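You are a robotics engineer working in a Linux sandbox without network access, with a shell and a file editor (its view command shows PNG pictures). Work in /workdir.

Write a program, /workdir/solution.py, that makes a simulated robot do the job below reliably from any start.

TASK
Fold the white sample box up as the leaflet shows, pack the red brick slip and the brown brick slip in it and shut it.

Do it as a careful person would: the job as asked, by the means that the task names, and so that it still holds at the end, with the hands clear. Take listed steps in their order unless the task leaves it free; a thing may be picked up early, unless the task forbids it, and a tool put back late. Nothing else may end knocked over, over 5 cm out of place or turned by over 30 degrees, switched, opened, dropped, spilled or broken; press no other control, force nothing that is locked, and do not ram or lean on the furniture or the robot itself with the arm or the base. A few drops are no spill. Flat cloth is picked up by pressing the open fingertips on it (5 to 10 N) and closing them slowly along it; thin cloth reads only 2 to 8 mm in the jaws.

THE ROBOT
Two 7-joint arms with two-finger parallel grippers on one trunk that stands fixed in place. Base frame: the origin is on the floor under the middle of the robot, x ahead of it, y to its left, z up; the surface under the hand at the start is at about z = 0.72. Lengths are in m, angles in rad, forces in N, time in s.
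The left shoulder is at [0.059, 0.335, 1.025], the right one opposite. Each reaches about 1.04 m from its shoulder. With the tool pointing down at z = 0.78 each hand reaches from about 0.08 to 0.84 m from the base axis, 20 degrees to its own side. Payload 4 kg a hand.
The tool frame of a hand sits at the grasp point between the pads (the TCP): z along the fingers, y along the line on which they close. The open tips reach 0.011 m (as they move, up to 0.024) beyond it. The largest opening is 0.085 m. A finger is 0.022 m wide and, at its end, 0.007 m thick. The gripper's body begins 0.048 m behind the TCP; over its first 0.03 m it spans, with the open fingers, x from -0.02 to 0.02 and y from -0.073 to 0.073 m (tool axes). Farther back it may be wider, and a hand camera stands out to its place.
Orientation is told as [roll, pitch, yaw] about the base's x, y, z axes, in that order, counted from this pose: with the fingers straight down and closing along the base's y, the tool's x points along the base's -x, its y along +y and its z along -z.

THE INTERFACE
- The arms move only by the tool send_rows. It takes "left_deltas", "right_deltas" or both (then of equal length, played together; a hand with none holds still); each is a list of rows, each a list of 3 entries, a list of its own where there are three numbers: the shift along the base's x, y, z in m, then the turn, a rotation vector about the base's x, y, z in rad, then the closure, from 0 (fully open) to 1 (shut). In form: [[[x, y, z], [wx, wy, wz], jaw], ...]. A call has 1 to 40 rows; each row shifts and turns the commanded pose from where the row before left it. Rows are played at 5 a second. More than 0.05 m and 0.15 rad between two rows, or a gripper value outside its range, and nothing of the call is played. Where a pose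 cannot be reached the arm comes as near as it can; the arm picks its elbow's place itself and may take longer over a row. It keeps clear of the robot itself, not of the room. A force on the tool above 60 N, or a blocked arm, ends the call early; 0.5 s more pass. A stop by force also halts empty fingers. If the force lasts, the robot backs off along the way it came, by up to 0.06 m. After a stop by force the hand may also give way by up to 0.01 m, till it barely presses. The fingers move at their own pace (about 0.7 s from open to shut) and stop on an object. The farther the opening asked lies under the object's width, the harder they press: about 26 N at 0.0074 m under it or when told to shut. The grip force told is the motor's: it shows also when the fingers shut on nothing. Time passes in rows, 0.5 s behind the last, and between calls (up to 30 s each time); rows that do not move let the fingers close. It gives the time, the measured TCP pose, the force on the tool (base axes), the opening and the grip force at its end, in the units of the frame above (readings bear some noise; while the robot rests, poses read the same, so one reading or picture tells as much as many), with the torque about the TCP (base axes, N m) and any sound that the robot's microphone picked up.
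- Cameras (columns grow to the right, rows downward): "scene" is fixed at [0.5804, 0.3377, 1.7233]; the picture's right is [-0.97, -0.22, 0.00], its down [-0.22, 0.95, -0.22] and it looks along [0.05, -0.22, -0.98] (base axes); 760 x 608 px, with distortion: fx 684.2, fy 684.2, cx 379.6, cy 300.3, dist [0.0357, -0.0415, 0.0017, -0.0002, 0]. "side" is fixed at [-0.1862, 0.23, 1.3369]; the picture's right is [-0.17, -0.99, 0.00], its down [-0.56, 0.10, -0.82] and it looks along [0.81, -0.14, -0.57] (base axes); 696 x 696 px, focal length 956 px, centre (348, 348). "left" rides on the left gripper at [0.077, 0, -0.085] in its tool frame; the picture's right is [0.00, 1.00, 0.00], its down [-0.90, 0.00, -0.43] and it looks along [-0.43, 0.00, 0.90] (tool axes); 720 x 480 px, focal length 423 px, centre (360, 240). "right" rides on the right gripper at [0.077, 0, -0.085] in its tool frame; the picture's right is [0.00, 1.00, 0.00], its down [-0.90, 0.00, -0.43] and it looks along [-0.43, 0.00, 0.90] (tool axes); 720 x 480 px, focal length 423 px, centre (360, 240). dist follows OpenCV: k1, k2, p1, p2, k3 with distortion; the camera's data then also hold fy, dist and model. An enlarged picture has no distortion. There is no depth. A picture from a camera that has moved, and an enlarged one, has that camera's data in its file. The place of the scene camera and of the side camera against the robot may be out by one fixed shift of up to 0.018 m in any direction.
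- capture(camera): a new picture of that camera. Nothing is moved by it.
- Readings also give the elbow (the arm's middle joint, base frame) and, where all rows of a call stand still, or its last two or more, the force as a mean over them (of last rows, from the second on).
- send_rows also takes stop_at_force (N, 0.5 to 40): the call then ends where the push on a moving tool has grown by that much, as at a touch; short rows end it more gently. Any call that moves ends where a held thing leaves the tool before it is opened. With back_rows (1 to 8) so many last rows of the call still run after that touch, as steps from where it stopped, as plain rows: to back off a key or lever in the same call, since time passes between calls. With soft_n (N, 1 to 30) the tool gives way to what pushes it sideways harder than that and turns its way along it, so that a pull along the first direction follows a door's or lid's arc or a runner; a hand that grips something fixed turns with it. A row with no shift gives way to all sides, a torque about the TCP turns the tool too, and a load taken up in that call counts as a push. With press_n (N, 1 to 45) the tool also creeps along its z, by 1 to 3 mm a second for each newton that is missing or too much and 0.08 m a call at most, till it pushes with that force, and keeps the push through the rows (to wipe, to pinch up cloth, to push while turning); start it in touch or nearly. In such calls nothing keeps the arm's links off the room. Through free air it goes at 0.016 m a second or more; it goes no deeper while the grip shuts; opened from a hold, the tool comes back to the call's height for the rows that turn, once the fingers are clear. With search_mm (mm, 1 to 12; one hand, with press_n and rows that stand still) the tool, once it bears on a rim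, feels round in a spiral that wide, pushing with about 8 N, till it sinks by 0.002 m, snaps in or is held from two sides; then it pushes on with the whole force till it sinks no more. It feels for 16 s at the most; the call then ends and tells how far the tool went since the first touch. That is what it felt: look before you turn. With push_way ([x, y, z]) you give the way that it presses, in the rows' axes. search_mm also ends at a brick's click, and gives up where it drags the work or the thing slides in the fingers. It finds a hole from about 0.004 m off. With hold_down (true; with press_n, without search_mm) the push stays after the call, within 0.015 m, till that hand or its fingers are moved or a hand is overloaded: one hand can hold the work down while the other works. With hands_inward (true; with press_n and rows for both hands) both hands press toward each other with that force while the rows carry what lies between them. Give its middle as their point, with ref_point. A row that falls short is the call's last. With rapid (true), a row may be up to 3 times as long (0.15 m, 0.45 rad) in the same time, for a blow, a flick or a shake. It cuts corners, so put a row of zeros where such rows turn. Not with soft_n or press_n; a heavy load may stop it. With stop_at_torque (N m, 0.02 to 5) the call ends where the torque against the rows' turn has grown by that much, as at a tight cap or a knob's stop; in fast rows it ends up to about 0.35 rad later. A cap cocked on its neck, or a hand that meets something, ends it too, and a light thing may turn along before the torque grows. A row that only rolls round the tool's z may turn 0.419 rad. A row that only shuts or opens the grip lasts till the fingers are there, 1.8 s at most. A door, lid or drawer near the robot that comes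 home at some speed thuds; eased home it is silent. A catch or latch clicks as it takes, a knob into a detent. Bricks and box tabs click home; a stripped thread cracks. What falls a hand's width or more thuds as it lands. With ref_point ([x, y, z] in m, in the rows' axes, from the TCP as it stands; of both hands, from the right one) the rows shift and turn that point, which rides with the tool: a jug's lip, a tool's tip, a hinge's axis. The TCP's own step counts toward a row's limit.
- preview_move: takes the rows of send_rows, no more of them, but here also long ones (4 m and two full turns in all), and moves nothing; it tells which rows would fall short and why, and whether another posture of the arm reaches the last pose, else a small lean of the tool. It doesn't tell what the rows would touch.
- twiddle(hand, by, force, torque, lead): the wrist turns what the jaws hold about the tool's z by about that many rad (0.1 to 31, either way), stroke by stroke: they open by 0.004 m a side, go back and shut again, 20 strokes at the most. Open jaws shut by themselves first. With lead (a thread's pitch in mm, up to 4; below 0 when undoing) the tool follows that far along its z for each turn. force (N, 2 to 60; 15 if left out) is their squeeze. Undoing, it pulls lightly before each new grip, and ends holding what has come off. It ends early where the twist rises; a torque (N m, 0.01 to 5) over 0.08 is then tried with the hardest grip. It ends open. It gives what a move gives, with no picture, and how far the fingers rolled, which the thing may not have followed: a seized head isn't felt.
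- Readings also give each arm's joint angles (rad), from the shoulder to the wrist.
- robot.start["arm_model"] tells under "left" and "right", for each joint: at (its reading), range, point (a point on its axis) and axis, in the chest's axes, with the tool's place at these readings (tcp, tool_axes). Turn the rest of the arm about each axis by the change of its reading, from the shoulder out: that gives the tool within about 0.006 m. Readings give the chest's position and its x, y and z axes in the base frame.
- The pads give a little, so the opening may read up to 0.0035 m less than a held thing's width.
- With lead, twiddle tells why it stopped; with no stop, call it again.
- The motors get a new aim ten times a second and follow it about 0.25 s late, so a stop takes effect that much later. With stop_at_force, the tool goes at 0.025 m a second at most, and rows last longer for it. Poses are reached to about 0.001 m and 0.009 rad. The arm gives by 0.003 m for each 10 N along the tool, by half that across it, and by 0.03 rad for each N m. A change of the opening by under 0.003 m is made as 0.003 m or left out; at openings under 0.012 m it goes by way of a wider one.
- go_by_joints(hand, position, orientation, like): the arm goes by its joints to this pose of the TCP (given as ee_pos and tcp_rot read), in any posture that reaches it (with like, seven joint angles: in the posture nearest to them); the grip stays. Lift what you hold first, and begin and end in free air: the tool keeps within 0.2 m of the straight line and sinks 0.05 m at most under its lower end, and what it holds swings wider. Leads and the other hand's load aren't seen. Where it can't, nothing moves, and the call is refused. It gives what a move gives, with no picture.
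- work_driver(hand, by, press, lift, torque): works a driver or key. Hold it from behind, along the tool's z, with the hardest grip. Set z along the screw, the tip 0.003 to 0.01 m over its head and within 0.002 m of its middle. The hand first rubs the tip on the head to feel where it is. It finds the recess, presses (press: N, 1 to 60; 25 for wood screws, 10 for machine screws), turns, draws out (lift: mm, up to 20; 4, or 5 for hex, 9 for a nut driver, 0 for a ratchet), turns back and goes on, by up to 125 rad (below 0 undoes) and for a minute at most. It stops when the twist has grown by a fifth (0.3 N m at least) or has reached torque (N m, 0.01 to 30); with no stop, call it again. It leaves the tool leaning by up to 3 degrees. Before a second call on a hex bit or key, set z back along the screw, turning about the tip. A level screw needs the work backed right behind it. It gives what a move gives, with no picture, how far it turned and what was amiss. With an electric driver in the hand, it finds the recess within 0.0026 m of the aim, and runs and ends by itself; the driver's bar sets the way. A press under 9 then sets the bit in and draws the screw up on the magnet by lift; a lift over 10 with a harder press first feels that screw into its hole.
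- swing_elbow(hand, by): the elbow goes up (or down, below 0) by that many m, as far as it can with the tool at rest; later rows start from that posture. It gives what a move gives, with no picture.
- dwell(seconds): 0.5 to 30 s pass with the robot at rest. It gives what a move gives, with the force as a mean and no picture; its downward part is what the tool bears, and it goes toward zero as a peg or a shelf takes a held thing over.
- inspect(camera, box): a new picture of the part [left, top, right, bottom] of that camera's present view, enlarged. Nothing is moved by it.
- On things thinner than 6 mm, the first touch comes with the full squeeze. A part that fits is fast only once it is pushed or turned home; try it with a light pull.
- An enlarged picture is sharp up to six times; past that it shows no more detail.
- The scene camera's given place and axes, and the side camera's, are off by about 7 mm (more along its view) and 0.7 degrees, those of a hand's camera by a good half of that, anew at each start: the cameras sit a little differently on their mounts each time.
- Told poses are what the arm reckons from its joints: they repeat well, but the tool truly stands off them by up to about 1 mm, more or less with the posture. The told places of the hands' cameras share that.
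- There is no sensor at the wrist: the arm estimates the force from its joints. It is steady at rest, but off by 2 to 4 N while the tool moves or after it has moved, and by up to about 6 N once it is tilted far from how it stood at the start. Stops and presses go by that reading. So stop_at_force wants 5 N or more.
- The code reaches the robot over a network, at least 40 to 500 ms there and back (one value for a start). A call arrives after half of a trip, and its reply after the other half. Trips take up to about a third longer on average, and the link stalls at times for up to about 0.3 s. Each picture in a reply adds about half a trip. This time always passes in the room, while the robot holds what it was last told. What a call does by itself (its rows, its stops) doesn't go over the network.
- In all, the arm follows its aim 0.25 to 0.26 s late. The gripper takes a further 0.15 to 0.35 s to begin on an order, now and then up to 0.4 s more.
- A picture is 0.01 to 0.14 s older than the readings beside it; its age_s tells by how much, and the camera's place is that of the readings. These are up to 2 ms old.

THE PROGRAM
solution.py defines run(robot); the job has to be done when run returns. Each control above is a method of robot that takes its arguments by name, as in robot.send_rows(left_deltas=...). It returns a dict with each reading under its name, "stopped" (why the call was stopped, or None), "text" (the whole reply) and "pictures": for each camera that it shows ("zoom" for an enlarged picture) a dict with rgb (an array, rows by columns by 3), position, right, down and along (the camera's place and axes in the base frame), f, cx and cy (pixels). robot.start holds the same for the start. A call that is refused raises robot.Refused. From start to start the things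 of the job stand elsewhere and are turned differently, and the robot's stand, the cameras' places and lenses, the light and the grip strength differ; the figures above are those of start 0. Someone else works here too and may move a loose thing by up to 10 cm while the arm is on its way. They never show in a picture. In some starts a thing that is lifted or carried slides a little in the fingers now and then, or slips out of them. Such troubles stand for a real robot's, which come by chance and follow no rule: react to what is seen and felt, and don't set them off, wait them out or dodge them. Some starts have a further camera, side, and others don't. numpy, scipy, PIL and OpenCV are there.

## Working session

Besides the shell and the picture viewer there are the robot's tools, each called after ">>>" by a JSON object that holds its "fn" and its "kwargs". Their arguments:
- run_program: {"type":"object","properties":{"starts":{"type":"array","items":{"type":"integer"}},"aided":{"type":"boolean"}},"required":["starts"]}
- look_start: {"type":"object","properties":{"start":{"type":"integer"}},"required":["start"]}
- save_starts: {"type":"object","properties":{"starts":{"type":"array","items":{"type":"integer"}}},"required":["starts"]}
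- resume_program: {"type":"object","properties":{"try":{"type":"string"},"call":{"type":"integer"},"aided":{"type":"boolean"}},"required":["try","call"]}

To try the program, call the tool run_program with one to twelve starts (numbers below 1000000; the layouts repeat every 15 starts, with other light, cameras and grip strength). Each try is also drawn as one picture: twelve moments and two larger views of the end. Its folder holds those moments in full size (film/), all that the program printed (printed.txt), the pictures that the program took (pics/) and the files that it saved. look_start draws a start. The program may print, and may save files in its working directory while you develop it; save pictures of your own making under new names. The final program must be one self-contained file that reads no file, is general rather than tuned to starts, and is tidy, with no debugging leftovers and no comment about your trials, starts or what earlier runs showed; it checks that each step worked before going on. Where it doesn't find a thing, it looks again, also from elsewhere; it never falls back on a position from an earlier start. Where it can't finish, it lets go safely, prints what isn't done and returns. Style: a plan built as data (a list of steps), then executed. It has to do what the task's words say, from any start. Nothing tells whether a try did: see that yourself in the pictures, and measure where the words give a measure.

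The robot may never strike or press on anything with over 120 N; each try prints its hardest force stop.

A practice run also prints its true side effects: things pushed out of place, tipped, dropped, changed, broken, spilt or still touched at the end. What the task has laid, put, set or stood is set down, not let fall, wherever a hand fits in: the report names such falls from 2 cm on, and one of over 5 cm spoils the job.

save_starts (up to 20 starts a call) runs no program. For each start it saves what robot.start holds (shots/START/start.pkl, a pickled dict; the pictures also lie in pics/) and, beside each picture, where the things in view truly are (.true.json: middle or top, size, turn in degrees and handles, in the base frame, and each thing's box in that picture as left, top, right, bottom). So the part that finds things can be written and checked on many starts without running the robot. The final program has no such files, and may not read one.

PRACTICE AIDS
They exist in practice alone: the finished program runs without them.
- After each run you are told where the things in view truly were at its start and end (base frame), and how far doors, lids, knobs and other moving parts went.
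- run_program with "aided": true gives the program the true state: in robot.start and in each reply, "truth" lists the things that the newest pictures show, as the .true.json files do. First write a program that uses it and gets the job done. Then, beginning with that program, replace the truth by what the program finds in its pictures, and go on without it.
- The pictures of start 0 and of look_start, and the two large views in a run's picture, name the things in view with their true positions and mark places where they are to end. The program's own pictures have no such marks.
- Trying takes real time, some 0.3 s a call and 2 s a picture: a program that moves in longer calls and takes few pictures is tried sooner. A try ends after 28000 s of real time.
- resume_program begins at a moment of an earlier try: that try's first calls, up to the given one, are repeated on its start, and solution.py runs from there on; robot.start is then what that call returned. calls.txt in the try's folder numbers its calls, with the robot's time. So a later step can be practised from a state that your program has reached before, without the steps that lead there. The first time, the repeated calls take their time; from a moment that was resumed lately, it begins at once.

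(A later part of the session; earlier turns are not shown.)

>>> {"fn": "run_program", "kwargs": {"starts": [2,1,8], "aided": true}}

```text
start 2: the program ran to its end; ended at 531 s after 242 calls; force stops 0; side effects: none; picture: runs/063_start2/film.png
truly, at the start (base frame, m): white sample box middle [0.596, 0.158, 0.721], turned -73.0 degrees; red brick slip middle [0.381, -0.023, 0.73], turned 143.0 degrees; white sample box inside top [0.598, 0.158, 0.723], turned -73.0 degrees; brown brick slip middle [0.522, -0.074, 0.73], turned 40.0 degrees; white sample box left side middle [0.566, 0.254, 0.721], turned to 0.0 degrees (shut 90.0, open 0.0); white sample box left front ear middle [0.475, 0.225, 0.721], turned to 0.0 degrees (shut 90.0, open 0.0); white sample box left back ear middle [0.654, 0.282, 0.721], turned to 0.0 degrees (shut 90.0, open 0.0); white sample box front wall middle [0.506, 0.129, 0.721], turned to -0.0 degrees (shut 90.0, open 0.0); white sample box left lid wing middle [0.745, 0.3, 0.721], turned to 0.0 degrees (shut 90.0, open 0.0); white sample box wall top middle [0.485, 0.123, 0.721], turned to 0.0 degrees (shut 90.0, open 0.0); white sample box back wall middle [0.685, 0.186, 0.721], turned to -0.0 degrees (shut 90.0, open 0.0); white sample box inner wall middle [0.463, 0.116, 0.721], turned to 0.0 degrees (shut 90.0, open 0.0); white sample box right front ear middle [0.536, 0.033, 0.721], turned to 0.0 degrees (shut 90.0, open 0.0); leaflet middle [0.806, -0.144, 0.853], turned -134.0 degrees; white sample box lid middle [0.77, 0.212, 0.721], turned to 0.0 degrees (shut 90.0, open 0.0); white sample box right side middle [0.626, 0.061, 0.721], turned to 0.0 degrees (shut 90.0, open 0.0)
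truly, at the end (base frame, m): white sample box middle [0.402, 0.071, 0.721], turned -71.0 degrees; red brick slip middle [0.396, 0.103, 0.733], turned -161.0 degrees; white sample box inside top [0.404, 0.071, 0.723], turned -71.0 degrees; brown brick slip middle [0.418, 0.046, 0.733], turned 19.0 degrees; white sample box wall top middle [0.335, 0.048, 0.761], turned to 81.7 degrees (shut 90.0, open 0.0); white sample box right front ear middle [0.354, -0.007, 0.741], turned to 89.5 degrees (shut 90.0, open 0.0); white sample box left back ear middle [0.45, 0.15, 0.741], turned to 89.8 degrees (shut 90.0, open 0.0); white sample box front wall middle [0.332, 0.047, 0.741], turned to 89.3 degrees (shut 90.0, open 0.0); white sample box inner wall middle [0.339, 0.049, 0.742], turned to 97.2 degrees (shut 90.0, open 0.0); white sample box lid flap middle [0.342, 0.05, 0.741], turned to 88.9 degrees (shut 90.0, open 0.0); white sample box lid middle [0.407, 0.072, 0.758], turned to 91.4 degrees (shut 90.0, open 0.0); white sample box left lid wing middle [0.38, 0.144, 0.744], turned to 89.7 degrees (shut 90.0, open 0.0); white sample box left side middle [0.376, 0.148, 0.741], turned to 89.1 degrees (shut 90.0, open 0.0); white sample box right lid wing middle [0.43, -0.001, 0.744], turned to 90.0 degrees (shut 90.0, open 0.0); white sample box right side middle [0.429, -0.007, 0.741], turned to 89.1 degrees (shut 90.0, open 0.0); white sample box left front ear middle [0.316, 0.102, 0.741], turned to 89.5 degrees (shut 90.0, open 0.0)
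truly, parts that move: white sample box left side turns from 90 (shut) to 0 (open) degrees: 0 at the start, 0 to 160.8 on the way, 89.1 at the end; white sample box left front ear turns from 90 (shut) to 0 (open) degrees: 0 at the start, -75.8 to 153.9 on the way, 89.5 at the end; white sample box left back ear turns from 90 (shut) to 0 (open) degrees: 0 at the start, -75.8 to 161.3 on the way, 89.8 at the end; white sample box front wall turns from 90 (shut) to 0 (open) degrees: -0 at the start, -0.1 to 93.9 on the way, 89.3 at the end; white sample box left lid wing turns from 90 (shut) to 0 (open) degrees: 0 at the start, 0 to 172 on the way, 89.7 at the end; white sample box wall top turns from 90 (shut) to 0 (open) degrees: 0 at the start, 0 to 85.7 on the way, 81.7 at the end; white sample box back wall turns from 90 (shut) to 0 (open) degrees: -0 at the start, -1.9 to 90.6 on the way, 90.4 at the end; white sample box inner wall turns from 90 (shut) to 0 (open) degrees: 0 at the start, 0 to 137.3 on the way, 97.2 at the end
roll the front over the ears and lock it: the tabs did not click home
left: []

start 1: the program ran to its end; ended at 532 s after 247 calls; force stops 0; side effects: none; picture: runs/063_start1/film.png
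truly, at the start (base frame, m): white sample box middle [0.573, 0.022, 0.721], turned -76.0 degrees; red brick slip middle [0.345, 0.044, 0.73], turned -159.0 degrees; white sample box inside top [0.574, 0.023, 0.723], turned -76.0 degrees; brown brick slip middle [0.336, -0.087, 0.73], turned -149.0 degrees; white sample box left side middle [0.548, 0.12, 0.721], turned to 0.0 degrees (shut 90.0, open 0.0); white sample box left front ear middle [0.456, 0.097, 0.721], turned to 0.0 degrees (shut 90.0, open 0.0); white sample box left back ear middle [0.638, 0.143, 0.721], turned to 0.0 degrees (shut 90.0, open 0.0); leaflet middle [0.708, -0.273, 0.853], turned -174.0 degrees; white sample box right front ear middle [0.505, -0.099, 0.721], turned to 0.0 degrees (shut 90.0, open 0.0); white sample box front wall middle [0.482, -0.001, 0.721], turned to -0.0 degrees (shut 90.0, open 0.0); white sample box wall top middle [0.459, -0.006, 0.721], turned to 0.0 degrees (shut 90.0, open 0.0); white sample box back wall middle [0.663, 0.045, 0.721], turned to -0.0 degrees (shut 90.0, open 0.0); white sample box right side middle [0.597, -0.076, 0.721], turned to 0.0 degrees (shut 90.0, open 0.0); white sample box inner wall middle [0.438, -0.012, 0.721], turned to 0.0 degrees (shut 90.0, open 0.0); white sample box left lid wing middle [0.729, 0.156, 0.721], turned to 0.0 degrees (shut 90.0, open 0.0); white sample box lid middle [0.749, 0.067, 0.721], turned to -0.0 degrees (shut 90.0, open 0.0)
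truly, at the end (base frame, m): white sample box middle [0.387, -0.03, 0.721], turned -72.0 degrees; white sample box inside top [0.389, -0.029, 0.723], turned -72.0 degrees; white sample box right back ear middle [0.473, -0.065, 0.741], turned to 89.2 degrees (shut 90.0, open 0.0); white sample box right lid wing middle [0.415, -0.102, 0.745], turned to 89.8 degrees (shut 90.0, open 0.0); white sample box right side middle [0.412, -0.108, 0.741], turned to 89.4 degrees (shut 90.0, open 0.0); white sample box lid middle [0.394, -0.028, 0.759], turned to 94.3 degrees (shut 90.0, open 0.0); white sample box back wall middle [0.459, -0.007, 0.741], turned to 86.8 degrees (shut 90.0, open 0.0); white sample box left lid wing middle [0.368, 0.045, 0.745], turned to 89.7 degrees (shut 90.0, open 0.0); white sample box left side middle [0.362, 0.048, 0.741], turned to 89.4 degrees (shut 90.0, open 0.0); white sample box right front ear middle [0.337, -0.106, 0.741], turned to 89.5 degrees (shut 90.0, open 0.0); white sample box wall top middle [0.32, -0.051, 0.761], turned to 90.5 degrees (shut 90.0, open 0.0); white sample box lid flap middle [0.327, -0.049, 0.743], turned to 85.1 degrees (shut 90.0, open 0.0); white sample box inner wall middle [0.323, -0.05, 0.741], turned to 88.4 degrees (shut 90.0, open 0.0); white sample box front wall middle [0.316, -0.052, 0.741], turned to 89.2 degrees (shut 90.0, open 0.0); leaflet middle [0.708, -0.273, 0.853], turned -174.0 degrees; white sample box left front ear middle [0.302, 0.003, 0.741], turned to 89.5 degrees (shut 90.0, open 0.0)
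truly, parts that move: white sample box left side turns from 90 (shut) to 0 (open) degrees: 0 at the start, 0 to 160.9 on the way, 89.4 at the end; white sample box left front ear turns from 90 (shut) to 0 (open) degrees: 0 at the start, -76.9 to 155.1 on the way, 89.5 at the end; white sample box left back ear turns from 90 (shut) to 0 (open) degrees: 0 at the start, -76.9 to 162.1 on the way, 89.2 at the end; white sample box right front ear turns from 90 (shut) to 0 (open) degrees: 0 at the start, -78.8 to 152.4 on the way, 89.5 at the end; white sample box front wall turns from 90 (shut) to 0 (open) degrees: -0 at the start, -0.1 to 92.4 on the way, 89.2 at the end; white sample box wall top turns from 90 (shut) to 0 (open) degrees: 0 at the start, 0 to 97 on the way, 90.5 at the end; white sample box back wall turns from 90 (shut) to 0 (open) degrees: -0 at the start, -0.5 to 90.6 on the way, 86.8 at the end; white sample box right side turns from 90 (shut) to 0 (open) degrees: 0 at the start, 0 to 161.3 on the way, 89.4 at the end
left: []

start 8: the program ran to its end; ended at 465 s after 222 calls; force stops 0; side effects: none; picture: runs/063_start8/film.png
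truly, at the start (base frame, m): white sample box middle [0.598, 0.118, 0.721], turned -68.0 degrees; red brick slip middle [0.431, 0.007, 0.73], turned -78.0 degrees; white sample box inside top [0.6, 0.119, 0.723], turned -68.0 degrees; brown brick slip middle [0.524, -0.139, 0.73], turned -172.0 degrees; white sample box left front ear middle [0.473, 0.177, 0.721], turned to 0.0 degrees (shut 90.0, open 0.0); white sample box left side middle [0.561, 0.212, 0.721], turned to 0.0 degrees (shut 90.0, open 0.0); white sample box front wall middle [0.511, 0.084, 0.721], turned to -0.0 degrees (shut 90.0, open 0.0); white sample box wall top middle [0.49, 0.075, 0.721], turned to 0.0 degrees (shut 90.0, open 0.0); white sample box left back ear middle [0.648, 0.246, 0.721], turned to 0.0 degrees (shut 90.0, open 0.0); white sample box inner wall middle [0.469, 0.067, 0.721], turned to 0.0 degrees (shut 90.0, open 0.0); white sample box back wall middle [0.686, 0.153, 0.721], turned to -0.0 degrees (shut 90.0, open 0.0); white sample box right front ear middle [0.547, -0.01, 0.721], turned to 0.0 degrees (shut 90.0, open 0.0); white sample box left lid wing middle [0.737, 0.271, 0.721], turned to 0.0 degrees (shut 90.0, open 0.0); white sample box right side middle [0.635, 0.024, 0.721], turned to 0.0 degrees (shut 90.0, open 0.0); white sample box lid middle [0.768, 0.185, 0.721], turned to 0.0 degrees (shut 90.0, open 0.0); white sample box right back ear middle [0.722, 0.058, 0.721], turned to 0.0 degrees (shut 90.0, open 0.0)
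truly, at the end (base frame, m): white sample box middle [0.443, -0.038, 0.721], turned -39.0 degrees; red brick slip middle [0.419, -0.009, 0.733], turned -131.0 degrees; white sample box inside top [0.444, -0.037, 0.723], turned -39.0 degrees; brown brick slip middle [0.471, -0.052, 0.733], turned -129.0 degrees; white sample box wall top middle [0.398, -0.093, 0.761], turned to 76.7 degrees (shut 90.0, open 0.0); white sample box inner wall middle [0.401, -0.09, 0.743], turned to 102.0 degrees (shut 90.0, open 0.0); white sample box front wall middle [0.396, -0.096, 0.741], turned to 89.4 degrees (shut 90.0, open 0.0); white sample box lid flap middle [0.403, -0.088, 0.741], turned to 89.2 degrees (shut 90.0, open 0.0); white sample box left front ear middle [0.354, -0.056, 0.741], turned to 89.5 degrees (shut 90.0, open 0.0); white sample box lid middle [0.446, -0.035, 0.759], turned to 91.2 degrees (shut 90.0, open 0.0); white sample box right front ear middle [0.443, -0.13, 0.741], turned to 89.5 degrees (shut 90.0, open 0.0); white sample box left back ear middle [0.442, 0.054, 0.741], turned to 89.8 degrees (shut 90.0, open 0.0); white sample box left lid wing middle [0.385, 0.013, 0.744], turned to 89.0 degrees (shut 90.0, open 0.0); white sample box left side middle [0.38, 0.014, 0.741], turned to 89.0 degrees (shut 90.0, open 0.0); white sample box back wall middle [0.49, 0.019, 0.741], turned to 90.4 degrees (shut 90.0, open 0.0); white sample box right lid wing middle [0.504, -0.085, 0.744], turned to 91.6 degrees (shut 90.0, open 0.0)
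truly, parts that move: white sample box left front ear turns from 90 (shut) to 0 (open) degrees: 0 at the start, -75.7 to 148.2 on the way, 89.5 at the end; white sample box left side turns from 90 (shut) to 0 (open) degrees: 0 at the start, 0 to 160.8 on the way, 89 at the end; white sample box front wall turns from 90 (shut) to 0 (open) degrees: -0 at the start, -0.1 to 93.5 on the way, 89.4 at the end; white sample box wall top turns from 90 (shut) to 0 (open) degrees: 0 at the start, 0 to 82.4 on the way, 76.7 at the end; white sample box left back ear turns from 90 (shut) to 0 (open) degrees: 0 at the start, -75.6 to 162.9 on the way, 89.8 at the end; white sample box inner wall turns from 90 (shut) to 0 (open) degrees: 0 at the start, 0 to 126.4 on the way, 102 at the end; white sample box back wall turns from 90 (shut) to 0 (open) degrees: -0 at the start, -1.1 to 90.6 on the way, 90.4 at the end; white sample box right front ear turns from 90 (shut) to 0 (open) degrees: 0 at the start, -78.9 to 155 on the way, 89.5 at the end
left: []
```

```bash
cd /workdir; ls; ls dev; wc -l dev/*.py solution.py; cat dev/b.sh; ls runs | tail -8
```

```text
dev
pics
runs
shots
solution.py
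start0
v
b.sh
c1.py
c2.py
c3.py
c4.py
c5.py
c6.py
c7.py
c8.py
c9.py
core.py
dbg.py
e1.py
e10.py
e2.py
e3.py
e4.py
e5.py
e6.py
e7.py
e8.py
e9.py
ed.py
er.py
ex.py
eyes.py
eyes_056.bak
eyes_060.bak
fake.py
fitc.py
geo.py
job.py
job_054.bak
job_056.bak
job_060.bak
job_iwcrease.bak
job_wtcrease.bak
lib0.py
m.py
maps.py
mk.py
model.py
model_054.bak
off.py
plan.py
poses.pkl
rp.py
see.py
see_056.bak
see_060.bak
sheet.py
steps.py
sw.py
sw2.py
t1.py
t2.py
top.py
truth.py
vis.py
    41 dev/c1.py
     7 dev/c2.py
     6 dev/c3.py
    24 dev/c4.py
    27 dev/c5.py
     7 dev/c6.py
    15 dev/c7.py
    21 dev/c8.py
     7 dev/c9.py
   211 dev/core.py
    23 dev/dbg.py
     8 dev/e1.py
    10 dev/e10.py
     2 dev/e2.py
     6 dev/e3.py
     4 dev/e4.py
     4 dev/e5.py
    17 dev/e6.py
     9 dev/e7.py
     6 dev/e8.py
     6 dev/e9.py
     8 dev/ed.py
    12 dev/er.py
    18 dev/ex.py
   272 dev/eyes.py
    20 dev/fake.py
    25 dev/fitc.py
    25 dev/geo.py
   557 dev/job.py
    50 dev/lib0.py
    11 dev/m.py
    14 dev/maps.py
    24 dev/mk.py
   178 dev/model.py
    51 dev/off.py
    77 dev/plan.py
    19 dev/rp.py
   309 dev/see.py
    20 dev/sheet.py
    86 dev/steps.py
    20 dev/sw.py
     7 dev/sw2.py
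    20 dev/t1.py
    18 dev/t2.py
    10 dev/top.py
    61 dev/truth.py
    16 dev/vis.py
  1776 solution.py
  4165 total
#!/bin/sh
cd /workdir; cat dev/core.py dev/model.py dev/plan.py dev/see.py dev/eyes.py dev/job.py dev/steps.py dev/dbg.py dev/truth.py dev/$1.py > solution.py; python3 -c "import ast;ast.parse(open('solution.py').read())"; date
059_start5
060_start2
060_start4
061_start4
062_start4
063_start1
063_start2
063_start8
```

```bash
cd /workdir; cat dev/job.py
```

```text
# ---------------------------------------------------------------- the job

WORK_ZONES = [(162, -40, 40), (145, -125, 125), (45, -200, 0)]
LID_PLACE, LID_YAW = vec(565, 110, TABLE), -70.0
LID_SPOTS = [(x, y) for x in (-115, 115) for y in (178, 202)] + [(-12, 289), (12, 289)]
WALL_EDGE, GUIDE = (-74.3, 42.3), -62.0


class Job(Watcher):

    # -- folding

    def pushing(self, hand, pose, force):
        """What to aim at for the hand to stand at a pose while it pushes with a force."""
        offset = self.arms.give(hand) @ force
        return shifted(pose, offset * min(1, MOST_OFFSET / max(np.linalg.norm(offset), 1)))

    def follow(self, holder):
        """The box goes with the finger that holds it."""
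        now = self.arms.pose(holder)[:3]
        self.box.origin[:2] += (now - self.held_at)[:2]
        self.held_at = now

    def edge_stances(self, out):
        """Ways to stand the shut fingers against an edge that faces out."""
        across = np.cross(UP, out)
        facing = np.degrees(np.arctan2(out[1], out[0]))
        return stances([across * a + out for a in range(-27, 28, 3)], (facing, facing + 180))

    def take_hold(self, hand, start, hold, force, then=()):
        """Brings the working hand to its start and presses the box down with the other."""
        holder = other(hand)
        self.approach({hand: start, holder: shifted(hold, HOVER * UP)})
        self.arms.settle(*HANDS)
        press = [hold, self.pushing(holder, hold, force / 2), self.pushing(holder, hold, force)]
        self.arms.move({holder: press, hand: list(then) or [start] * 3}, step=9)
        self.held_at = hold[:3].copy()
        self.follow(holder)

    def release(self, holder):
        self.follow(holder)
        pose = self.arms.pose(holder)
        self.arms.move({holder: [pose, shifted(pose, HOVER * UP)]}, step=15)

    def raise_flap(self, name, reach, first, along, grip, spots, bends):
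        """Lifts a flat flap by its edge and pushes it on through the given bends.

        A bend: where the leading corner of the fingers is (out from the hinge, up) and how it pushes (inward, up).
        """
        box, arms = self.box, self.arms
        _, flat_out, distance, _ = PANELS[name]
        out = box.way(*flat_out)
        root = vec(*flat_out) * distance + vec(*along)
        lead, ground = FINGER_WIDTH / 2, 0.0

        def point(s, z):
            return box.at(*root, z + ground) + out * (s + lead)

        def stroke(s, z, inward=0.0, upward=0.0):
            return self.pushing(hand, placed(stance, point(s, z)), upward * UP - inward * out)

        def by_edge(radius, angle, below, squeeze):
            c, s = np.cos(np.radians(angle)), np.sin(np.radians(angle))
            bend = CREASE / radius * min(angle / 18, 1)
            return stroke(reach + radius * (c - 1) + 1.5 * s, max(1.5 + radius * s - 1.5 * c - below, 0),
                          squeeze * c + bend * s, bend * c - squeeze * s)

        keys = [(reach + 8, 2), (0, reach - 12), bends[-1][:2]]
        work = self.edge_stances(out)[:, None] + [np.r_[point(s, z), 0, 0, 0, 0] for s, z in keys]
        hand, way, (hold,) = self.share(work, [box.at(*spot, CARD) for spot in spots], [box, box.folded({name: 90})])
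        holder, stance = other(hand), way[0]
        lead = -(tip_corners(stance) @ out).min()
        land = placed(stance, point(reach + 7, lowest(stance)))
        self.take_hold(hand, shifted(land, HOVER * UP), hold, grip / 4 * out - 42 * UP,
                       [shifted(land, 4 * UP), land, shifted(land, -4 * UP)])
        ground = arms.pose(hand)[2] - TABLE
        arms.move({hand: [stroke(reach + 1, 0, 2, -4), stroke(reach, 0, grip, -3)]}, step=5)
        self.follow(holder)
        root += vec(*flat_out) * ((arms.pose(hand)[:3] - point(reach, 0)) @ out)
        arms.move({hand: [by_edge(first, angle, 0, grip) for angle in (7, 15, 24, 34)]}, step=6)
        self.follow(holder)
        below, squeeze = first * np.sin(np.radians(10)), grip * 0.85 * first / reach
        way = [stroke(reach + 7, first / 2), stroke(reach + 7, 2), stroke(reach + 3, 0, 0, -2), stroke(reach, 0, squeeze, -2)]
        for angle in (14, 22, 31, 41, 53, 65, 77, 90):
            slide = max(angle - 41, 0) / 49
            way.append(by_edge(reach, angle, below + (0.3 * min(reach, 55) - below) * slide, squeeze * max(1 - angle / 75, 0)))
        way += [stroke(*bend) for bend in bends]
        arms.move({hand: way + way[-1:]}, step=8)
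        self.follow(holder)
        return hand, stroke

    def fold_flap(self, name, reach, along, grip, spots, end, stiffest=CREASE):
        """Bends a flap so far over that it springs back to stand up."""
        radius = 0.74 * reach

        def bend(angle, share=1.0):
            c, s = np.cos(np.radians(angle)), np.sin(np.radians(angle))
            push = share * np.interp(angle, (132, 148), (CREASE, stiffest)) / radius
            return radius * c + 1.5 * s, 1.5 + radius * s - 1.5 * c, push * s, push * c

        bends = [bend(angle) for angle in np.linspace(90, end, int((end - 90) / 9) + 1)[1:]]
        hand, stroke = self.raise_flap(name, reach, reach, along, grip, spots, bends)
        back = [stroke(*bend(angle, 0)) for angle in np.linspace(end - 15, 70, 7)]
        self.arms.move({hand: back + [stroke(reach * 0.6, reach + 12)]}, step=8)
        self.release(other(hand))
        self.box.angles[name] = 0.547 * (end - 12)

    def fold_side(self, name):
        x = PANELS[name][1][0]
        self.make_room([(x * 129, -12), (x * 129, 12)])
        self.fold_flap(name, 39.5, (0, 0), 21, [(-x * a, 0) for a in (0, 25)], 163, 950)

    def sweep(self, name, stance, angles):
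        """Places for the fingers that hold an ear at these angles."""
        _, flat_out, distance, outline = PANELS[name]
        axes = tool_axes(stance)
        outside = [(i * 11, j * half, -up) for i in (-1, 1) for j in (-1, 1) for half, up in ((7, 0), (14, 6), (19, 25))]
        outside = vec(*outside) @ axes.T
        poses = []
        for angle in angles:
            shape = self.box.folded({name: angle})
            rotation, _ = shape.frames()[name]
            root = shape.on(name, (np.sign(outline[0][0]) * 100, flat_out[1] * distance))
            ahead, normal = rotation[:, 1] * flat_out[1], -rotation[:, 2]
            wanted = (TABLE + 11 + lowest(stance), root @ ahead + 24 + 12 * axes[:, 2] @ ahead,
                      root @ normal + CARD / 2 - (outside @ normal).min())
            poses.append(placed(stance, np.linalg.solve([UP, ahead, normal], wanted)))
        return np.array(poses)

    def fold_ear(self, name):
        """Sweeps an ear far inward, and then sets its side, which has given way, upright again."""
        x, y = np.sign(PANELS[name][3][0][0]), PANELS[name][1][1]
        self.make_room([(x * 100, y * 95)])
        box, end = self.box, 163 + 3 * y
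        leans = [box.way(x * a, y * b) for a in (-8, 0, 8) for b in (-8, 0, 8, 16, 24)]
        work = stances(leans, (box.yaw, box.yaw + 180))[:, None] + self.sweep(name, np.zeros(7), (-55, 60, 110, end))
        spots = [box.at(-x * a, -y * b, CARD) for a, b in ((-15, -10), (0, 0), (25, 20))]
        hand, way, (hold,) = self.share(work, spots, [box, box.folded({name: 90})], box.way(0, 16 * y))
        start = self.sweep(name, way[0], [box.angles[name] - 22])[0]
        self.take_hold(hand, shifted(start, 36 * UP), hold, -38 * UP, [shifted(start, 18 * UP), start, start])
        way = list(self.sweep(name, way[0], np.linspace(box.angles[name] - 10, end, 15)))
        self.arms.move({hand: way + way[-1:]}, step=9)
        back = list(self.sweep(name, way[0], np.linspace(end - 20, 60, 6)))
        around, beside, against = (placed(start, box.at(x * a, y * b, 24)) for a, b in ((112, 98), (112, 55), (94, 55)))
        upright = self.pushing(hand, against, box.way(-8 * x, 0))
        self.arms.move({hand: back + [around, beside, upright, upright, beside, shifted(beside, 30 * UP)]}, step=12)
        self.release(other(hand))
        box.angles[name] = 0.547 * (end - 12)

    def front_chain(self, front, top, inner, radius):
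        """A point on the back of the inner wall, and the force there that keeps the creases so bent."""
        ways = [self.box.way(0, -np.cos(a), np.sin(a)) for a in np.radians(np.cumsum([front, top, inner]))]
        axis = self.box.way(-1, 0)
        from_inner = radius * ways[2] + CARD / 2 * np.cross(ways[2], axis)
        from_front = 39.3 * ways[0] + 6.7 * ways[1] + from_inner
        moments = [1.2 * CREASE * min(front / 18, 1), 1.13 * CREASE * min(inner / 18, 1), 0]
        force = np.linalg.solve([np.cross(axis, from_front), np.cross(axis, from_inner), axis], moments)
        return self.box.at(0, -74, CARD / 2) + from_front, force * min(1, 20 / np.linalg.norm(force))

    def raise_front(self):
        self.make_room([(-12, -165), (12, -165)])
        box, arms = self.box, self.arms
        out = box.way(0, -1)
        # front wall, wall top, inner wall, how far the fingers end short of the edge, their lean
        lift = [(0, 4, 4, 0, 0), (0, 8, 8, 0, 0), (0, 13, 13, 0, 0), (0, 17, 18, 0, 0)]
        bends = [(0, 5, 6, 7, 0), (0, 11, 12, 7, 2), (0, 17, 19, 7, 6), (2, 17, 29, 7, 10),
                 (4, 17, 39, 7, 12), (6, 17, 51, 7, 13), (7, 17, 65, 8, 13), (7, 17, 80, 9, 12), (7, 17, 95, 9, 9),
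                 (5, 17, 110, 9, 6), (3, 16, 125, 9, 3), (2, 15, 140, 9, 3), (1, 15, 152, 9, 3),
                 (2, 15, 120, 9, 0), (2, 12, 90, 9, 0)]

        def poses(stances, front, top, inner, short, lean):
            stances = stances - np.r_[0, 0, 0, lean * out[:2], 0, 0]
            on_face = front + top + inner > 90 + lean
            point, force = self.front_chain(front, top, inner, 36.5 - short * on_face)
            if not on_face:
                point = point - short * turn(box.way(-1, 0), lean) @ UP
            leads = [min(tip_corners(stance), key=lambda corner: corner @ (out + UP / 4)) for stance in stances]
            stances[:, :3] = point - leads + np.outer(leads @ box.way(1, 0), box.way(1, 0))
            return stances, force

        stances = self.edge_stances(out)
        work = np.stack([poses(stances, *bends[i])[0] for i in (0, 6, -1)], 1)
        spots = [box.at(x, y, CARD) for x in (-15, 0, 15) for y in (40, 58)]
        hand, way, (hold,) = self.share(work, spots, [box, box.folded({"front wall": 90, "inner wall": 90})])
        holder, stance = other(hand), way[0]
        lead = -(tip_corners(stance) @ out).min()
        land = placed(stance, box.at(0, -156.5 - lead - 7, lowest(stance)))
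        self.take_hold(hand, shifted(land, HOVER * UP), hold, 5 * out - 42 * UP, [shifted(land, 4 * UP), land, shifted(land, -4 * UP)])
        land[2] = arms.pose(hand)[2]
        edge = shifted(land, -7 * out)
        arms.move({hand: [self.pushing(hand, shifted(edge, out), -2 * out - 4 * UP), self.pushing(hand, edge, -19 * out - 3 * UP)]}, step=5)
        self.follow(holder)
        error = out * ((arms.pose(hand) - edge)[:3] @ out) + UP * (land[2] - lowest(stance) - TABLE)

        def stroke(bend):
            (pose,), force = poses(stance[None], *bend)
            return self.pushing(hand, shifted(pose, error), force)

        arms.move({hand: [stroke(bend) for bend in lift]}, step=6)
        arms.move({hand: [shifted(land, 20 * UP), shifted(land, 2 * UP), shifted(land, -2 * UP - 3 * out)]}, step=8)
        way = [stroke(bend) for bend in bends]
        arms.move({hand: way}, step=7)

        def apex(angle, squeeze, upward=0.0):
            c, s = np.cos(np.radians(angle)), np.sin(np.radians(angle))
            bend = CREASE / 40 * min(angle / 18, 1)
            pose = shifted(edge, box.way(0, 82.5 - 47.5 * c, 47.5 * s) + error * vec(1, 1, 0))
            return self.pushing(hand, pose, box.way(0, squeeze * c + bend * s, bend * c - squeeze * s + upward))

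        behind = shifted(apex(0, 0), 12 * out)
        arms.move({hand: [shifted(behind, 28 * UP), shifted(behind, 3 * UP), apex(0, -6, -3), apex(0, 20, -3)]}, step=8)
        arms.move({hand: [apex(angle, 20) for angle in (7, 15, 24, 34, 42)]}, step=6)
        arms.move({hand: [shifted(behind, 35 * UP), shifted(behind, 60 * UP)]}, step=12)
        self.release(holder)
        box.angles.update({"front wall": 16, "wall top": 6, "inner wall": 77})

    def roll_front(self):
        """Scoops the front up with open jaws, rolls it over the ears, squeezes it, and presses its tabs home."""
        box, arms = self.box, self.arms
        # the outer finger's end (y, z), the lean to the front, the gap, the push (inward, up)
        scoop = [(-142, 50, 18, 58, 0, 0), (-128, 8, 18, 58, 0, 0), (-115, 8, 18, 58, 3, 3), (-108, 20, 20, 58, 4, 5),
                 (-98, 29, 25, 58, 6, 4), (-87, 34, 32, 58, 7, 2), (-75, 36, 38, 58, 9, 0)]
        roll = [(-75, 36, 38, 33, 7, -3), (-75, 29, 30, 30, 3, -10), (-75.5, 24, 20, 28, 0, -12), (-75.5, 19, 9, 28, 0, -10),
                (-75.5, 16, 0, 26, 0, -6)]
        squeeze = [(-75.5, 18, 0, 18, 0, 0), (-70, 18, 0, 0, 0, 0)]

        def poses(stances, y, z, lean, gap, *_):
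            middle = box.way(0, y + gap / 2 * np.cos(np.radians(lean)), z + gap / 2 * np.sin(np.radians(lean)))
            return stances + np.r_[box.origin + middle, box.way(0, -lean)[:2], 0, gap]

        options = np.vstack([stances([box.way(side * x, 0) for x in range(-6, 25, 6)], (box.yaw, box.yaw + 180))
                             + np.r_[box.way(side * 30, 0), 0, 0, 0, 0] for side in (-1, 1)])
        work = np.stack([poses(options, *stage) for stage in (squeeze[-1], roll[3], scoop[0], scoop[-1])], 1)
        spots = [[box.at(x * 60, -69, 43), box.at(x * 60, -69, 65)] + [box.at(x * 130, -30, 130)] * 2 for x in (-1, 1)]
        holds = stances([box.way(x, y) for x in range(-35, 36, 7) for y in (0, 6)], box.yaw + np.arange(0, 360, 30))
        holds[:, 2] = [lowest(pose) for pose in holds]
        hand, way, (press, *_) = self.share(work, spots, [], holds=holds)
        spots = [box.at(x, y, CARD) for x in (-15, 0, 15) for y in (25, 45)]
        _, _, (hold,) = self.share(way[None], spots, [box.folded({"front wall": 0, "wall top": 0, "inner wall": 0})], hands=[hand])
        holder, stance = other(hand), way[0] - poses(np.zeros(7), *squeeze[-1])

        def strokes(stages):
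            return [self.pushing(hand, poses(stance, *stage), box.way(0, *stage[4:])) for stage in stages]

        self.take_hold(hand, strokes(scoop)[0], hold, -38 * UP)
        arms.move({hand: strokes(scoop[1:])}, step=8)
        self.follow(holder)
        arms.move({hand: [pose for pose in strokes(roll) for _ in range(2)]}, step=3)
        if arms.pose(hand)[2] > TABLE + 30:
            raise Failed("the inner wall is stuck on the ears")
        self.follow(holder)
        arms.move({hand: [pose for pose in strokes(squeeze) for _ in range(4)]}, step=3)
        self.release(holder)
        grip = arms.aim[hand]
        press = shifted(press, box.way(0, box.local(arms.pose(hand)[:3])[1] + 69.5))
< truncated lines 258-312 >
...ch / 20).points.reshape(-1, 3)
        edges = places[:, None] + slip.moved(0, 0, twist).edges() - slip.origin
        free = ((table.read(table.inside, edges).min(1) > 12) & (table.read(table.clear, edges).min(1) > 45)
                & (places[:, 1] > -260) & (np.linalg.norm(places[:, :2], axis=1) < 680))
        around = np.vstack([self.around(colour), 1e4 * UP])[:, :2]
        return places[free], edges[free], distances(edges[free][..., :2], around).min((1, 2), initial=999)

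    def draw_clear(self, colour):
        """Slides a slip away from what leaves the fingers no room."""
        slip = self.slips[colour]
        places, _, room = self.free_places(colour, 50)
        if not len(places) or self.holds(colour):
            raise Failed(f"there is no room to take hold of the {colour} slip")
        shift = (places[np.argmax(np.minimum(room, 45) - np.linalg.norm(places - slip.origin, axis=1) / 4)] - slip.origin) * (1, 1, 0)
        self.slide(slip.at(0, 0, Slip.HEIGHT), shift, 14)
        self.slips[colour] = slip.moved(*shift[:2])

    def carry(self, colour, goal, opened):
        """Takes a slip to the place of another one, which is only thought of, and sets it down there."""
        arms = self.arms
        for _ in range(5):
            self.seek_slip(colour)
            slip, ways = self.slips[colour], self.ways_to_carry(colour, goal)
            if not len(ways):
                self.draw_clear(colour)
                continue
            hand, way = self.choose(ways)
            self.travel({hand: shifted(way[0], 90 * UP), other(hand): self.aside(other(hand), way)})
            view = self.view(hand)
            for name in list(self.slips):
                if not self.spot_slip(name, [view], self.slips[name].origin, 60) and name == colour:
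                    del self.slips[colour]
            seen = self.slips.get(colour)
            if seen and np.linalg.norm(seen.origin - slip.origin) < 10 and abs(wrap(2 * (seen.yaw - slip.yaw))) < 16:
                break
        else:
            raise Failed(f"the {colour} slip does not lie where it was seen")
        pick, *over, put = way
        pick = swung(shifted(pick, seen.origin - slip.origin), seen.origin, turn(UP, wrap(2 * (seen.yaw - slip.yaw)) / 2))
        del self.slips[colour]
        arms.move({hand: [shifted(pick, 30 * UP)]})
        arms.move({hand: [pick, pick]}, step=10)
        arms.move({hand: [gapped(shifted(pick, -3 * UP), 0)] * 2}, insist=0)
        if abs(arms.width(hand) - Slip.WIDTH) > 4:
            raise Failed(f"the jaws missed the {colour} slip")
        arms.move({hand: [placed(arms.aim[hand], (*pick[:2], over[0][2]))] + over}, step=25, insist=0)
        if abs(arms.width(hand) - Slip.WIDTH) > 4:
            raise Failed(f"the {colour} slip has left the jaws")
        arms.move({hand: [shifted(put, 12 * UP)]}, step=12, insist=0)
        arms.move({hand: [shifted(put, -4 * UP)]}, step=3, stop_at_force=6)
        arms.settle(hand)
        free = gapped(shifted(arms.aim[hand], 4 * UP), opened)
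        arms.move({hand: [free] * 3 + [shifted(free, 50 * UP)]}, step=15)
        return hand

    def pack(self, colour):
        """Lays a slip in the box; the first one is pushed to the side, to leave the fingers room for the second."""
        box, arms = self.box, self.arms
        self.seek_slip(colour)
        beside = [box.local(slip.origin)[0] for name, slip in self.slips.items() if name != colour and self.holds(name)]
        x = -30 * np.sign(beside[0]) if beside else -30
        hand = self.carry(colour, Slip(box.at(x, 5, CARD), box.yaw + 90), 56)
        if not beside:
            wedge = np.r_[box.at(-x, 5, 10), 0, 0, arms.aim[hand][5], 14]
            arms.move({hand: [shifted(wedge, 45 * UP), shifted(wedge, 35 * UP), wedge]
                       + [gapped(wedge, gap) for gap in (30, 40, 48, 54, 59, 59, 50)] + [shifted(gapped(wedge, 50), 45 * UP)]}, step=15)

    def holds(self, colour):
        if colour not in self.slips:
            return False
        x, y, _ = self.box.local(self.slips[colour].edges()).T
        return abs(x).max() < 84 and -72 < y.min() and y.max() < 76

    def hinders(self, points, margin=0):
        """Whether a slip with these edges lies where the fingers have to go."""
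        x, y, _ = np.moveaxis(self.box.local(points), -1, 0)
        return np.any([(abs(x) < wide + margin) & (front - margin < y) & (y < back + margin) for wide, front, back in WORK_ZONES], (0, -1))

    def clear_slips(self, margin):
        """Sets slips that are in the way down on the nearest free part of the table."""
        for colour in SLIPS:
            self.seek_slip(colour)
            slip, options = self.slips[colour], []
            for twist in range(-90, 90, 15) if self.hinders(slip.edges(), margin) else ():
                places, edges, room = self.free_places(colour, 300, twist)
                options += [(np.linalg.norm(place - slip.origin) + abs(twist) / 3, Slip(place, slip.yaw + twist))
                            for place in places[(room > 36) & ~self.hinders(edges, 30)]]
            if options:
                _, goal = min(options, key=lambda option: option[0])
                self.carry(colour, goal, 66)
                self.slips[colour] = goal

    def faults(self, places, yaw, spots, room=36, border=5):
        """For each place of the box: how many mm it, and fingers at these spots, lack of table or of room."""
        table = self.table
        shape = Box((0, 0, TABLE), yaw, self.box.angles)
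        fingers, card, floor = (places[:, None] * (1, 1, 0) + points for points in (
            np.array([shape.at(*spot) for spot in spots]), shape.edges()[::3], shape.on("floor", PANELS["floor"][3])))
        lacks = [9 - table.read(table.inside, fingers), border - table.read(table.inside, floor)]
        if table.leaflet:
            lacks += [room - table.leaflet.distance(fingers), 7 - table.leaflet.distance(card)]
        return sum(np.maximum(lack.max(1), 0) for lack in lacks)

    def make_room(self, spots):
        """Clears the slips away, and slides the box under a finger if there is no room at these spots."""
        box = self.box
        places = Grid(box.origin, 60, 4).points.reshape(-1, 3)
        faults = self.faults(places, box.yaw, spots)
        shift = places[np.argmin(faults + np.linalg.norm(places - box.origin, axis=1) / 8)] - box.origin
        shift = shift * 1.1 + 3 * unit(shift) if faults[len(places) // 2] > faults.min() + 3 else 0 * shift
        self.clear_slips(np.linalg.norm(shift) / 2)
        if shift.any():
            self.slide(box.at(0, 20, CARD), shift, 24)
            self.box = box.moved(*shift[:2])
            self.look({})

    def draw_near(self):
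        """Slides the packed box by its front wall to where both hands can work all around its lid."""
        box, arms = self.box, self.arms
        places, best = Grid(box.origin, 300, 10).points.reshape(-1, 3), (np.inf, None)
        for twist in range(-40, 41, 5):
            lid = places + box.moved(0, 0, twist).way(0, 182)
            yaw = box.yaw + twist
            cost = ((((lid - LID_PLACE)[:, :2] / (35, 80)) ** 2).sum(1) + (wrap(yaw - LID_YAW) / 30) ** 2 + abs(twist) / 20
                    + 3 * self.faults(places, yaw, LID_SPOTS) + self.faults(places, yaw, LID_SPOTS, 110, 35) / 8
                    + self.faults((places + box.origin) / 2, yaw - twist / 2, [(0, 0)]))
            guides = self.guides(box.moved(0, 0, twist))[:, ::3]
            for i in np.argsort(cost)[:80:4]:
                shift = places[i] - box.origin
                awkward = min(self.rate("right", guides + np.r_[shift, 0, 0, 0, 0])[0].min(), 5)
                best = min(best, (cost[i] + 3 * awkward, box.moved(*shift[:2], twist)), key=lambda option: option[0])
        goal = best[1]
        work = [[np.r_[shape.at(0, -70.6, 26), 0, 0, yaw + shape.yaw - box.yaw, 28] for shape in (box, goal)]
                for yaw in stances([(0, 0)], (box.yaw, box.yaw + 180))[:, 5]]
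        hand, (grip, end) = self.choose(np.array(work))
        self.approach({hand: shifted(grip, 30 * UP)}, [grip, end])
        arms.move({hand: [grip, gapped(grip, 0)]}, step=12)
        if not 5 < arms.width(hand) < 14:
            raise Failed("the jaws missed the front wall")
        self.box = goal
        self.slips = {name: Slip(goal.at(*box.local(s.origin)), s.yaw + goal.yaw - box.yaw) for name, s in self.slips.items()}
        arms.move({hand: [gapped(end, 0)] * 3 + [end, shifted(end, 35 * UP)]}, step=12)

    # -- the lid

    def fold_lid_flap(self, name):
        """The lid's wings are pressed flat; its flap is left springy, since that is what keeps the lid shut."""
        x = PANELS[name][1][0]
        if x:
            self.fold_flap(name, 29.8, (0, 190), 25, [(-x * a, y) for a in (0, 12, 25) for y in (170, 190)], 172)
        else:
            self.fold_flap(name, 29.8, (0, 0), 25, [(0, 135), (0, 160)], 110)

    def crease_back(self):
        """Pinches the lid's flap and lifts the lid by it, straight, so that the crease behind the floor gives."""
        box, arms = self.box, self.arms

        def lifted(grip, angle):
            return swung(shifted(grip, box.way(0, angle / 60)), box.at(0, 74, CARD / 2), turn(box.way(1, 0), angle))

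        grips = np.vstack([stances([box.way(lean, -3) for lean in range(-24, 25, 8)], (box.yaw, box.yaw + 180))
                           + np.r_[box.at(x, 250.7, 7), 0, 0, 0, 0] for x in (-20, 0, 20)])
        grips[:, 2] += [lowest(grip) for grip in grips]
        work = np.array([[lifted(grip, angle) for angle in (0, 24, 48)] for grip in grips])
        spots = [slip.at(along, 0, Slip.HEIGHT) for slip in self.slips.values() for along in (-12, 12)]
        hand, (grip, *_), (hold,) = self.share(work, spots, [box])
        self.take_hold(hand, shifted(gapped(grip, 52), 34 * UP), hold, -22 * UP, [shifted(gapped(grip, 52), 17 * UP)] + [gapped(grip, 52)] * 2)
        arms.move({hand: [grip] * 3})
        arms.move({hand: [lifted(grip, angle) for angle in (12, 24, 36, 48, 48, 36, 24, 15)]}, step=16)
        free = gapped(lifted(grip, 15), 50)
        arms.move({hand: [free] * 3 + [shifted(free, -45 * tool_axes(free)[:, 2])]}, step=15)
        self.release(other(hand))
        box.angles["back wall"] = 15

    @staticmethod
    def guides(box):
        """Ways for the shut fingers to stand on the front wall, leaning out of the lid's way and rocked nearly upright."""
        standing = np.vstack([stances([box.way(lean, 0) for lean in range(-24, 25, 8)], (box.yaw + 90, box.yaw - 90))
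                              + np.r_[box.at(x, GUIDE - FINGER_WIDTH / 2, WALL_EDGE[1]), 0, 0, 0, 0] for x in (-45, 45)])
        guides = np.array([[swung(shifted(pose, lowest(pose) * UP), box.at(0, *WALL_EDGE), turn(box.way(1, 0), lean))
                            for lean in (28, 28, 17, 6)] for pose in standing])
        sweep = np.vstack([box.folded({"back wall": 90, "lid": angle}).edges() for angle in (20, 31, 42)])
        return guides[room_from(sweep[sweep[:, 2] > TABLE + 70], posture("left", guides[:, 0])[0]) > 2]

    def shut_lid(self):
        """One hand pushes the lid over; the other holds the box by its front wall and rocks the flap in behind that."""
        box, arms = self.box, self.arms
        out = box.way(0, 1)
        # back wall, lid, how far from the lid's end the fingers end, the push along the lid
        lift = [(15, 0, 30, 0), (15, 0, 30, 6), (23, 0, 30, 5), (32, 0, 30, 4), (42, 0, 30, 3), (54, 0, 30, 2), (66, 0, 30, 1),
                (78, 0, 30, 0), (90, 0, 30, 0), (90, 15, 32, 0)]
        if box.angles["back wall"] > 30:
            lift = [(box.angles["back wall"], max(box.angles["lid"], 1), 32, 0)]
        lower = [(90, 30, 42, 0), (90, 45, 60, 0), (90, 55, 70, 0), (90, 63, 73, 0), (90, 71, 73, 0)]
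        tuck = [(90, 77, 70, 0), (90, 84, 66, 0)]
        home = [(90, 87, 50, 0), (90, 90, 40, 0)]

        def poses(stances, back, lid, short, squeeze):
            shape = box.folded({"back wall": back, "lid": lid})
            rotation, _ = shape.frames()["lid"]
            poses = stances.copy()
            if lid:
                point = shape.on("lid", (0, 251.2 - short), -CARD / 2)
                leads = np.array([max(tip_corners(s), key=lambda c: c @ (rotation[:, 2] - out / 9)) for s in stances])
            else:
                point = shape.on("lid", (0, 252.7), -CARD / 2) - short * UP
                leads = np.array([min(tip_corners(s), key=lambda c: c @ (out + UP / 4)) for s in stances])
            poses[:, :3] += point - leads + np.outer(leads @ box.way(1, 0), box.way(1, 0))
            return poses, rotation[:, 2] * 180 / (138 - short) * min(back / 18, 1) - squeeze * rotation[:, 1]

        options = np.vstack([self.edge_stances(out) + np.r_[box.way(x, 0), 0, 0, 0, 0] for x in (-30, 0, 30)])
        work = np.stack([poses(options, *stage)[0] for stage in (lift[0], lower[0], lower[-1], tuck[-1])], 1)
        hand, way, guide = self.share(work, [np.zeros(3)], [], holds=self.guides(box))
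        holder, stance = other(hand), way[0].copy()
        stance[:3] = box.way(box.local(stance[:3])[0], 0)

        def strokes(stages):
            return [self.pushing(hand, pose, force) for (pose,), force in (poses(stance[None], *stage) for stage in stages)]

        self.take_hold(hand, shifted(way[0], 14 * out), guide[0], 6 * out - 22 * UP)
        arms.move({hand: strokes(lift + lower)}, step=12)
        arms.move({holder: [self.pushing(holder, pose, 2 * out - 22 * UP) for pose in guide[2:] for _ in range(2)]}, step=4)
        arms.move({hand: strokes(tuck)}, step=6)
        if arms.pose(hand)[2] > way[-1, 2] + 8:
            arms.move({hand: strokes(lower[::-1] + [(50, 25, 30, 0)])}, step=12)
            raise Failed("the lid's flap is stuck above the front wall")
        now = arms.pose(holder)
        arms.move({holder: [now, shifted(now, 8 * UP - 10 * out), shifted(now, 60 * UP - 70 * out)]}, step=15)
        shut = poses(stance[None], *home[-1])[0][0]
        arms.move({hand: strokes(home) + [self.pushing(hand, shut, -2 * out - 7 * UP)] * 2}, step=6)
        arms.move({hand: [shifted(arms.pose(hand), 8 * UP)]}, step=3)
        arms.move({hand: [shifted(arms.pose(hand), 60 * UP)]}, step=15)
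        box.angles.update({"back wall": 90, "lid": 90, "lid flap": 90})

    def let_go(self):
        """Sets down what is held, and takes both hands off the work."""
        arms = self.arms
        arms.settle(*HANDS)
        for hand in HANDS:
            pose, width = arms.pose(hand), arms.width(hand)
            if pose[6] == 0 and width > 40:
                arms.move({hand: [placed(pose, (*pose[:2], TABLE))]}, step=3, stop_at_force=6)
                arms.settle(hand)
            if 1.5 < width < 70:
                arms.move({hand: [gapped(arms.aim[hand], width + 12)] * 3})
        arms.move({hand: [shifted(arms.aim[hand], UP * np.clip(TABLE + 110 - arms.aim[hand][2], 0, 70))] for hand in HANDS}, step=12)
```

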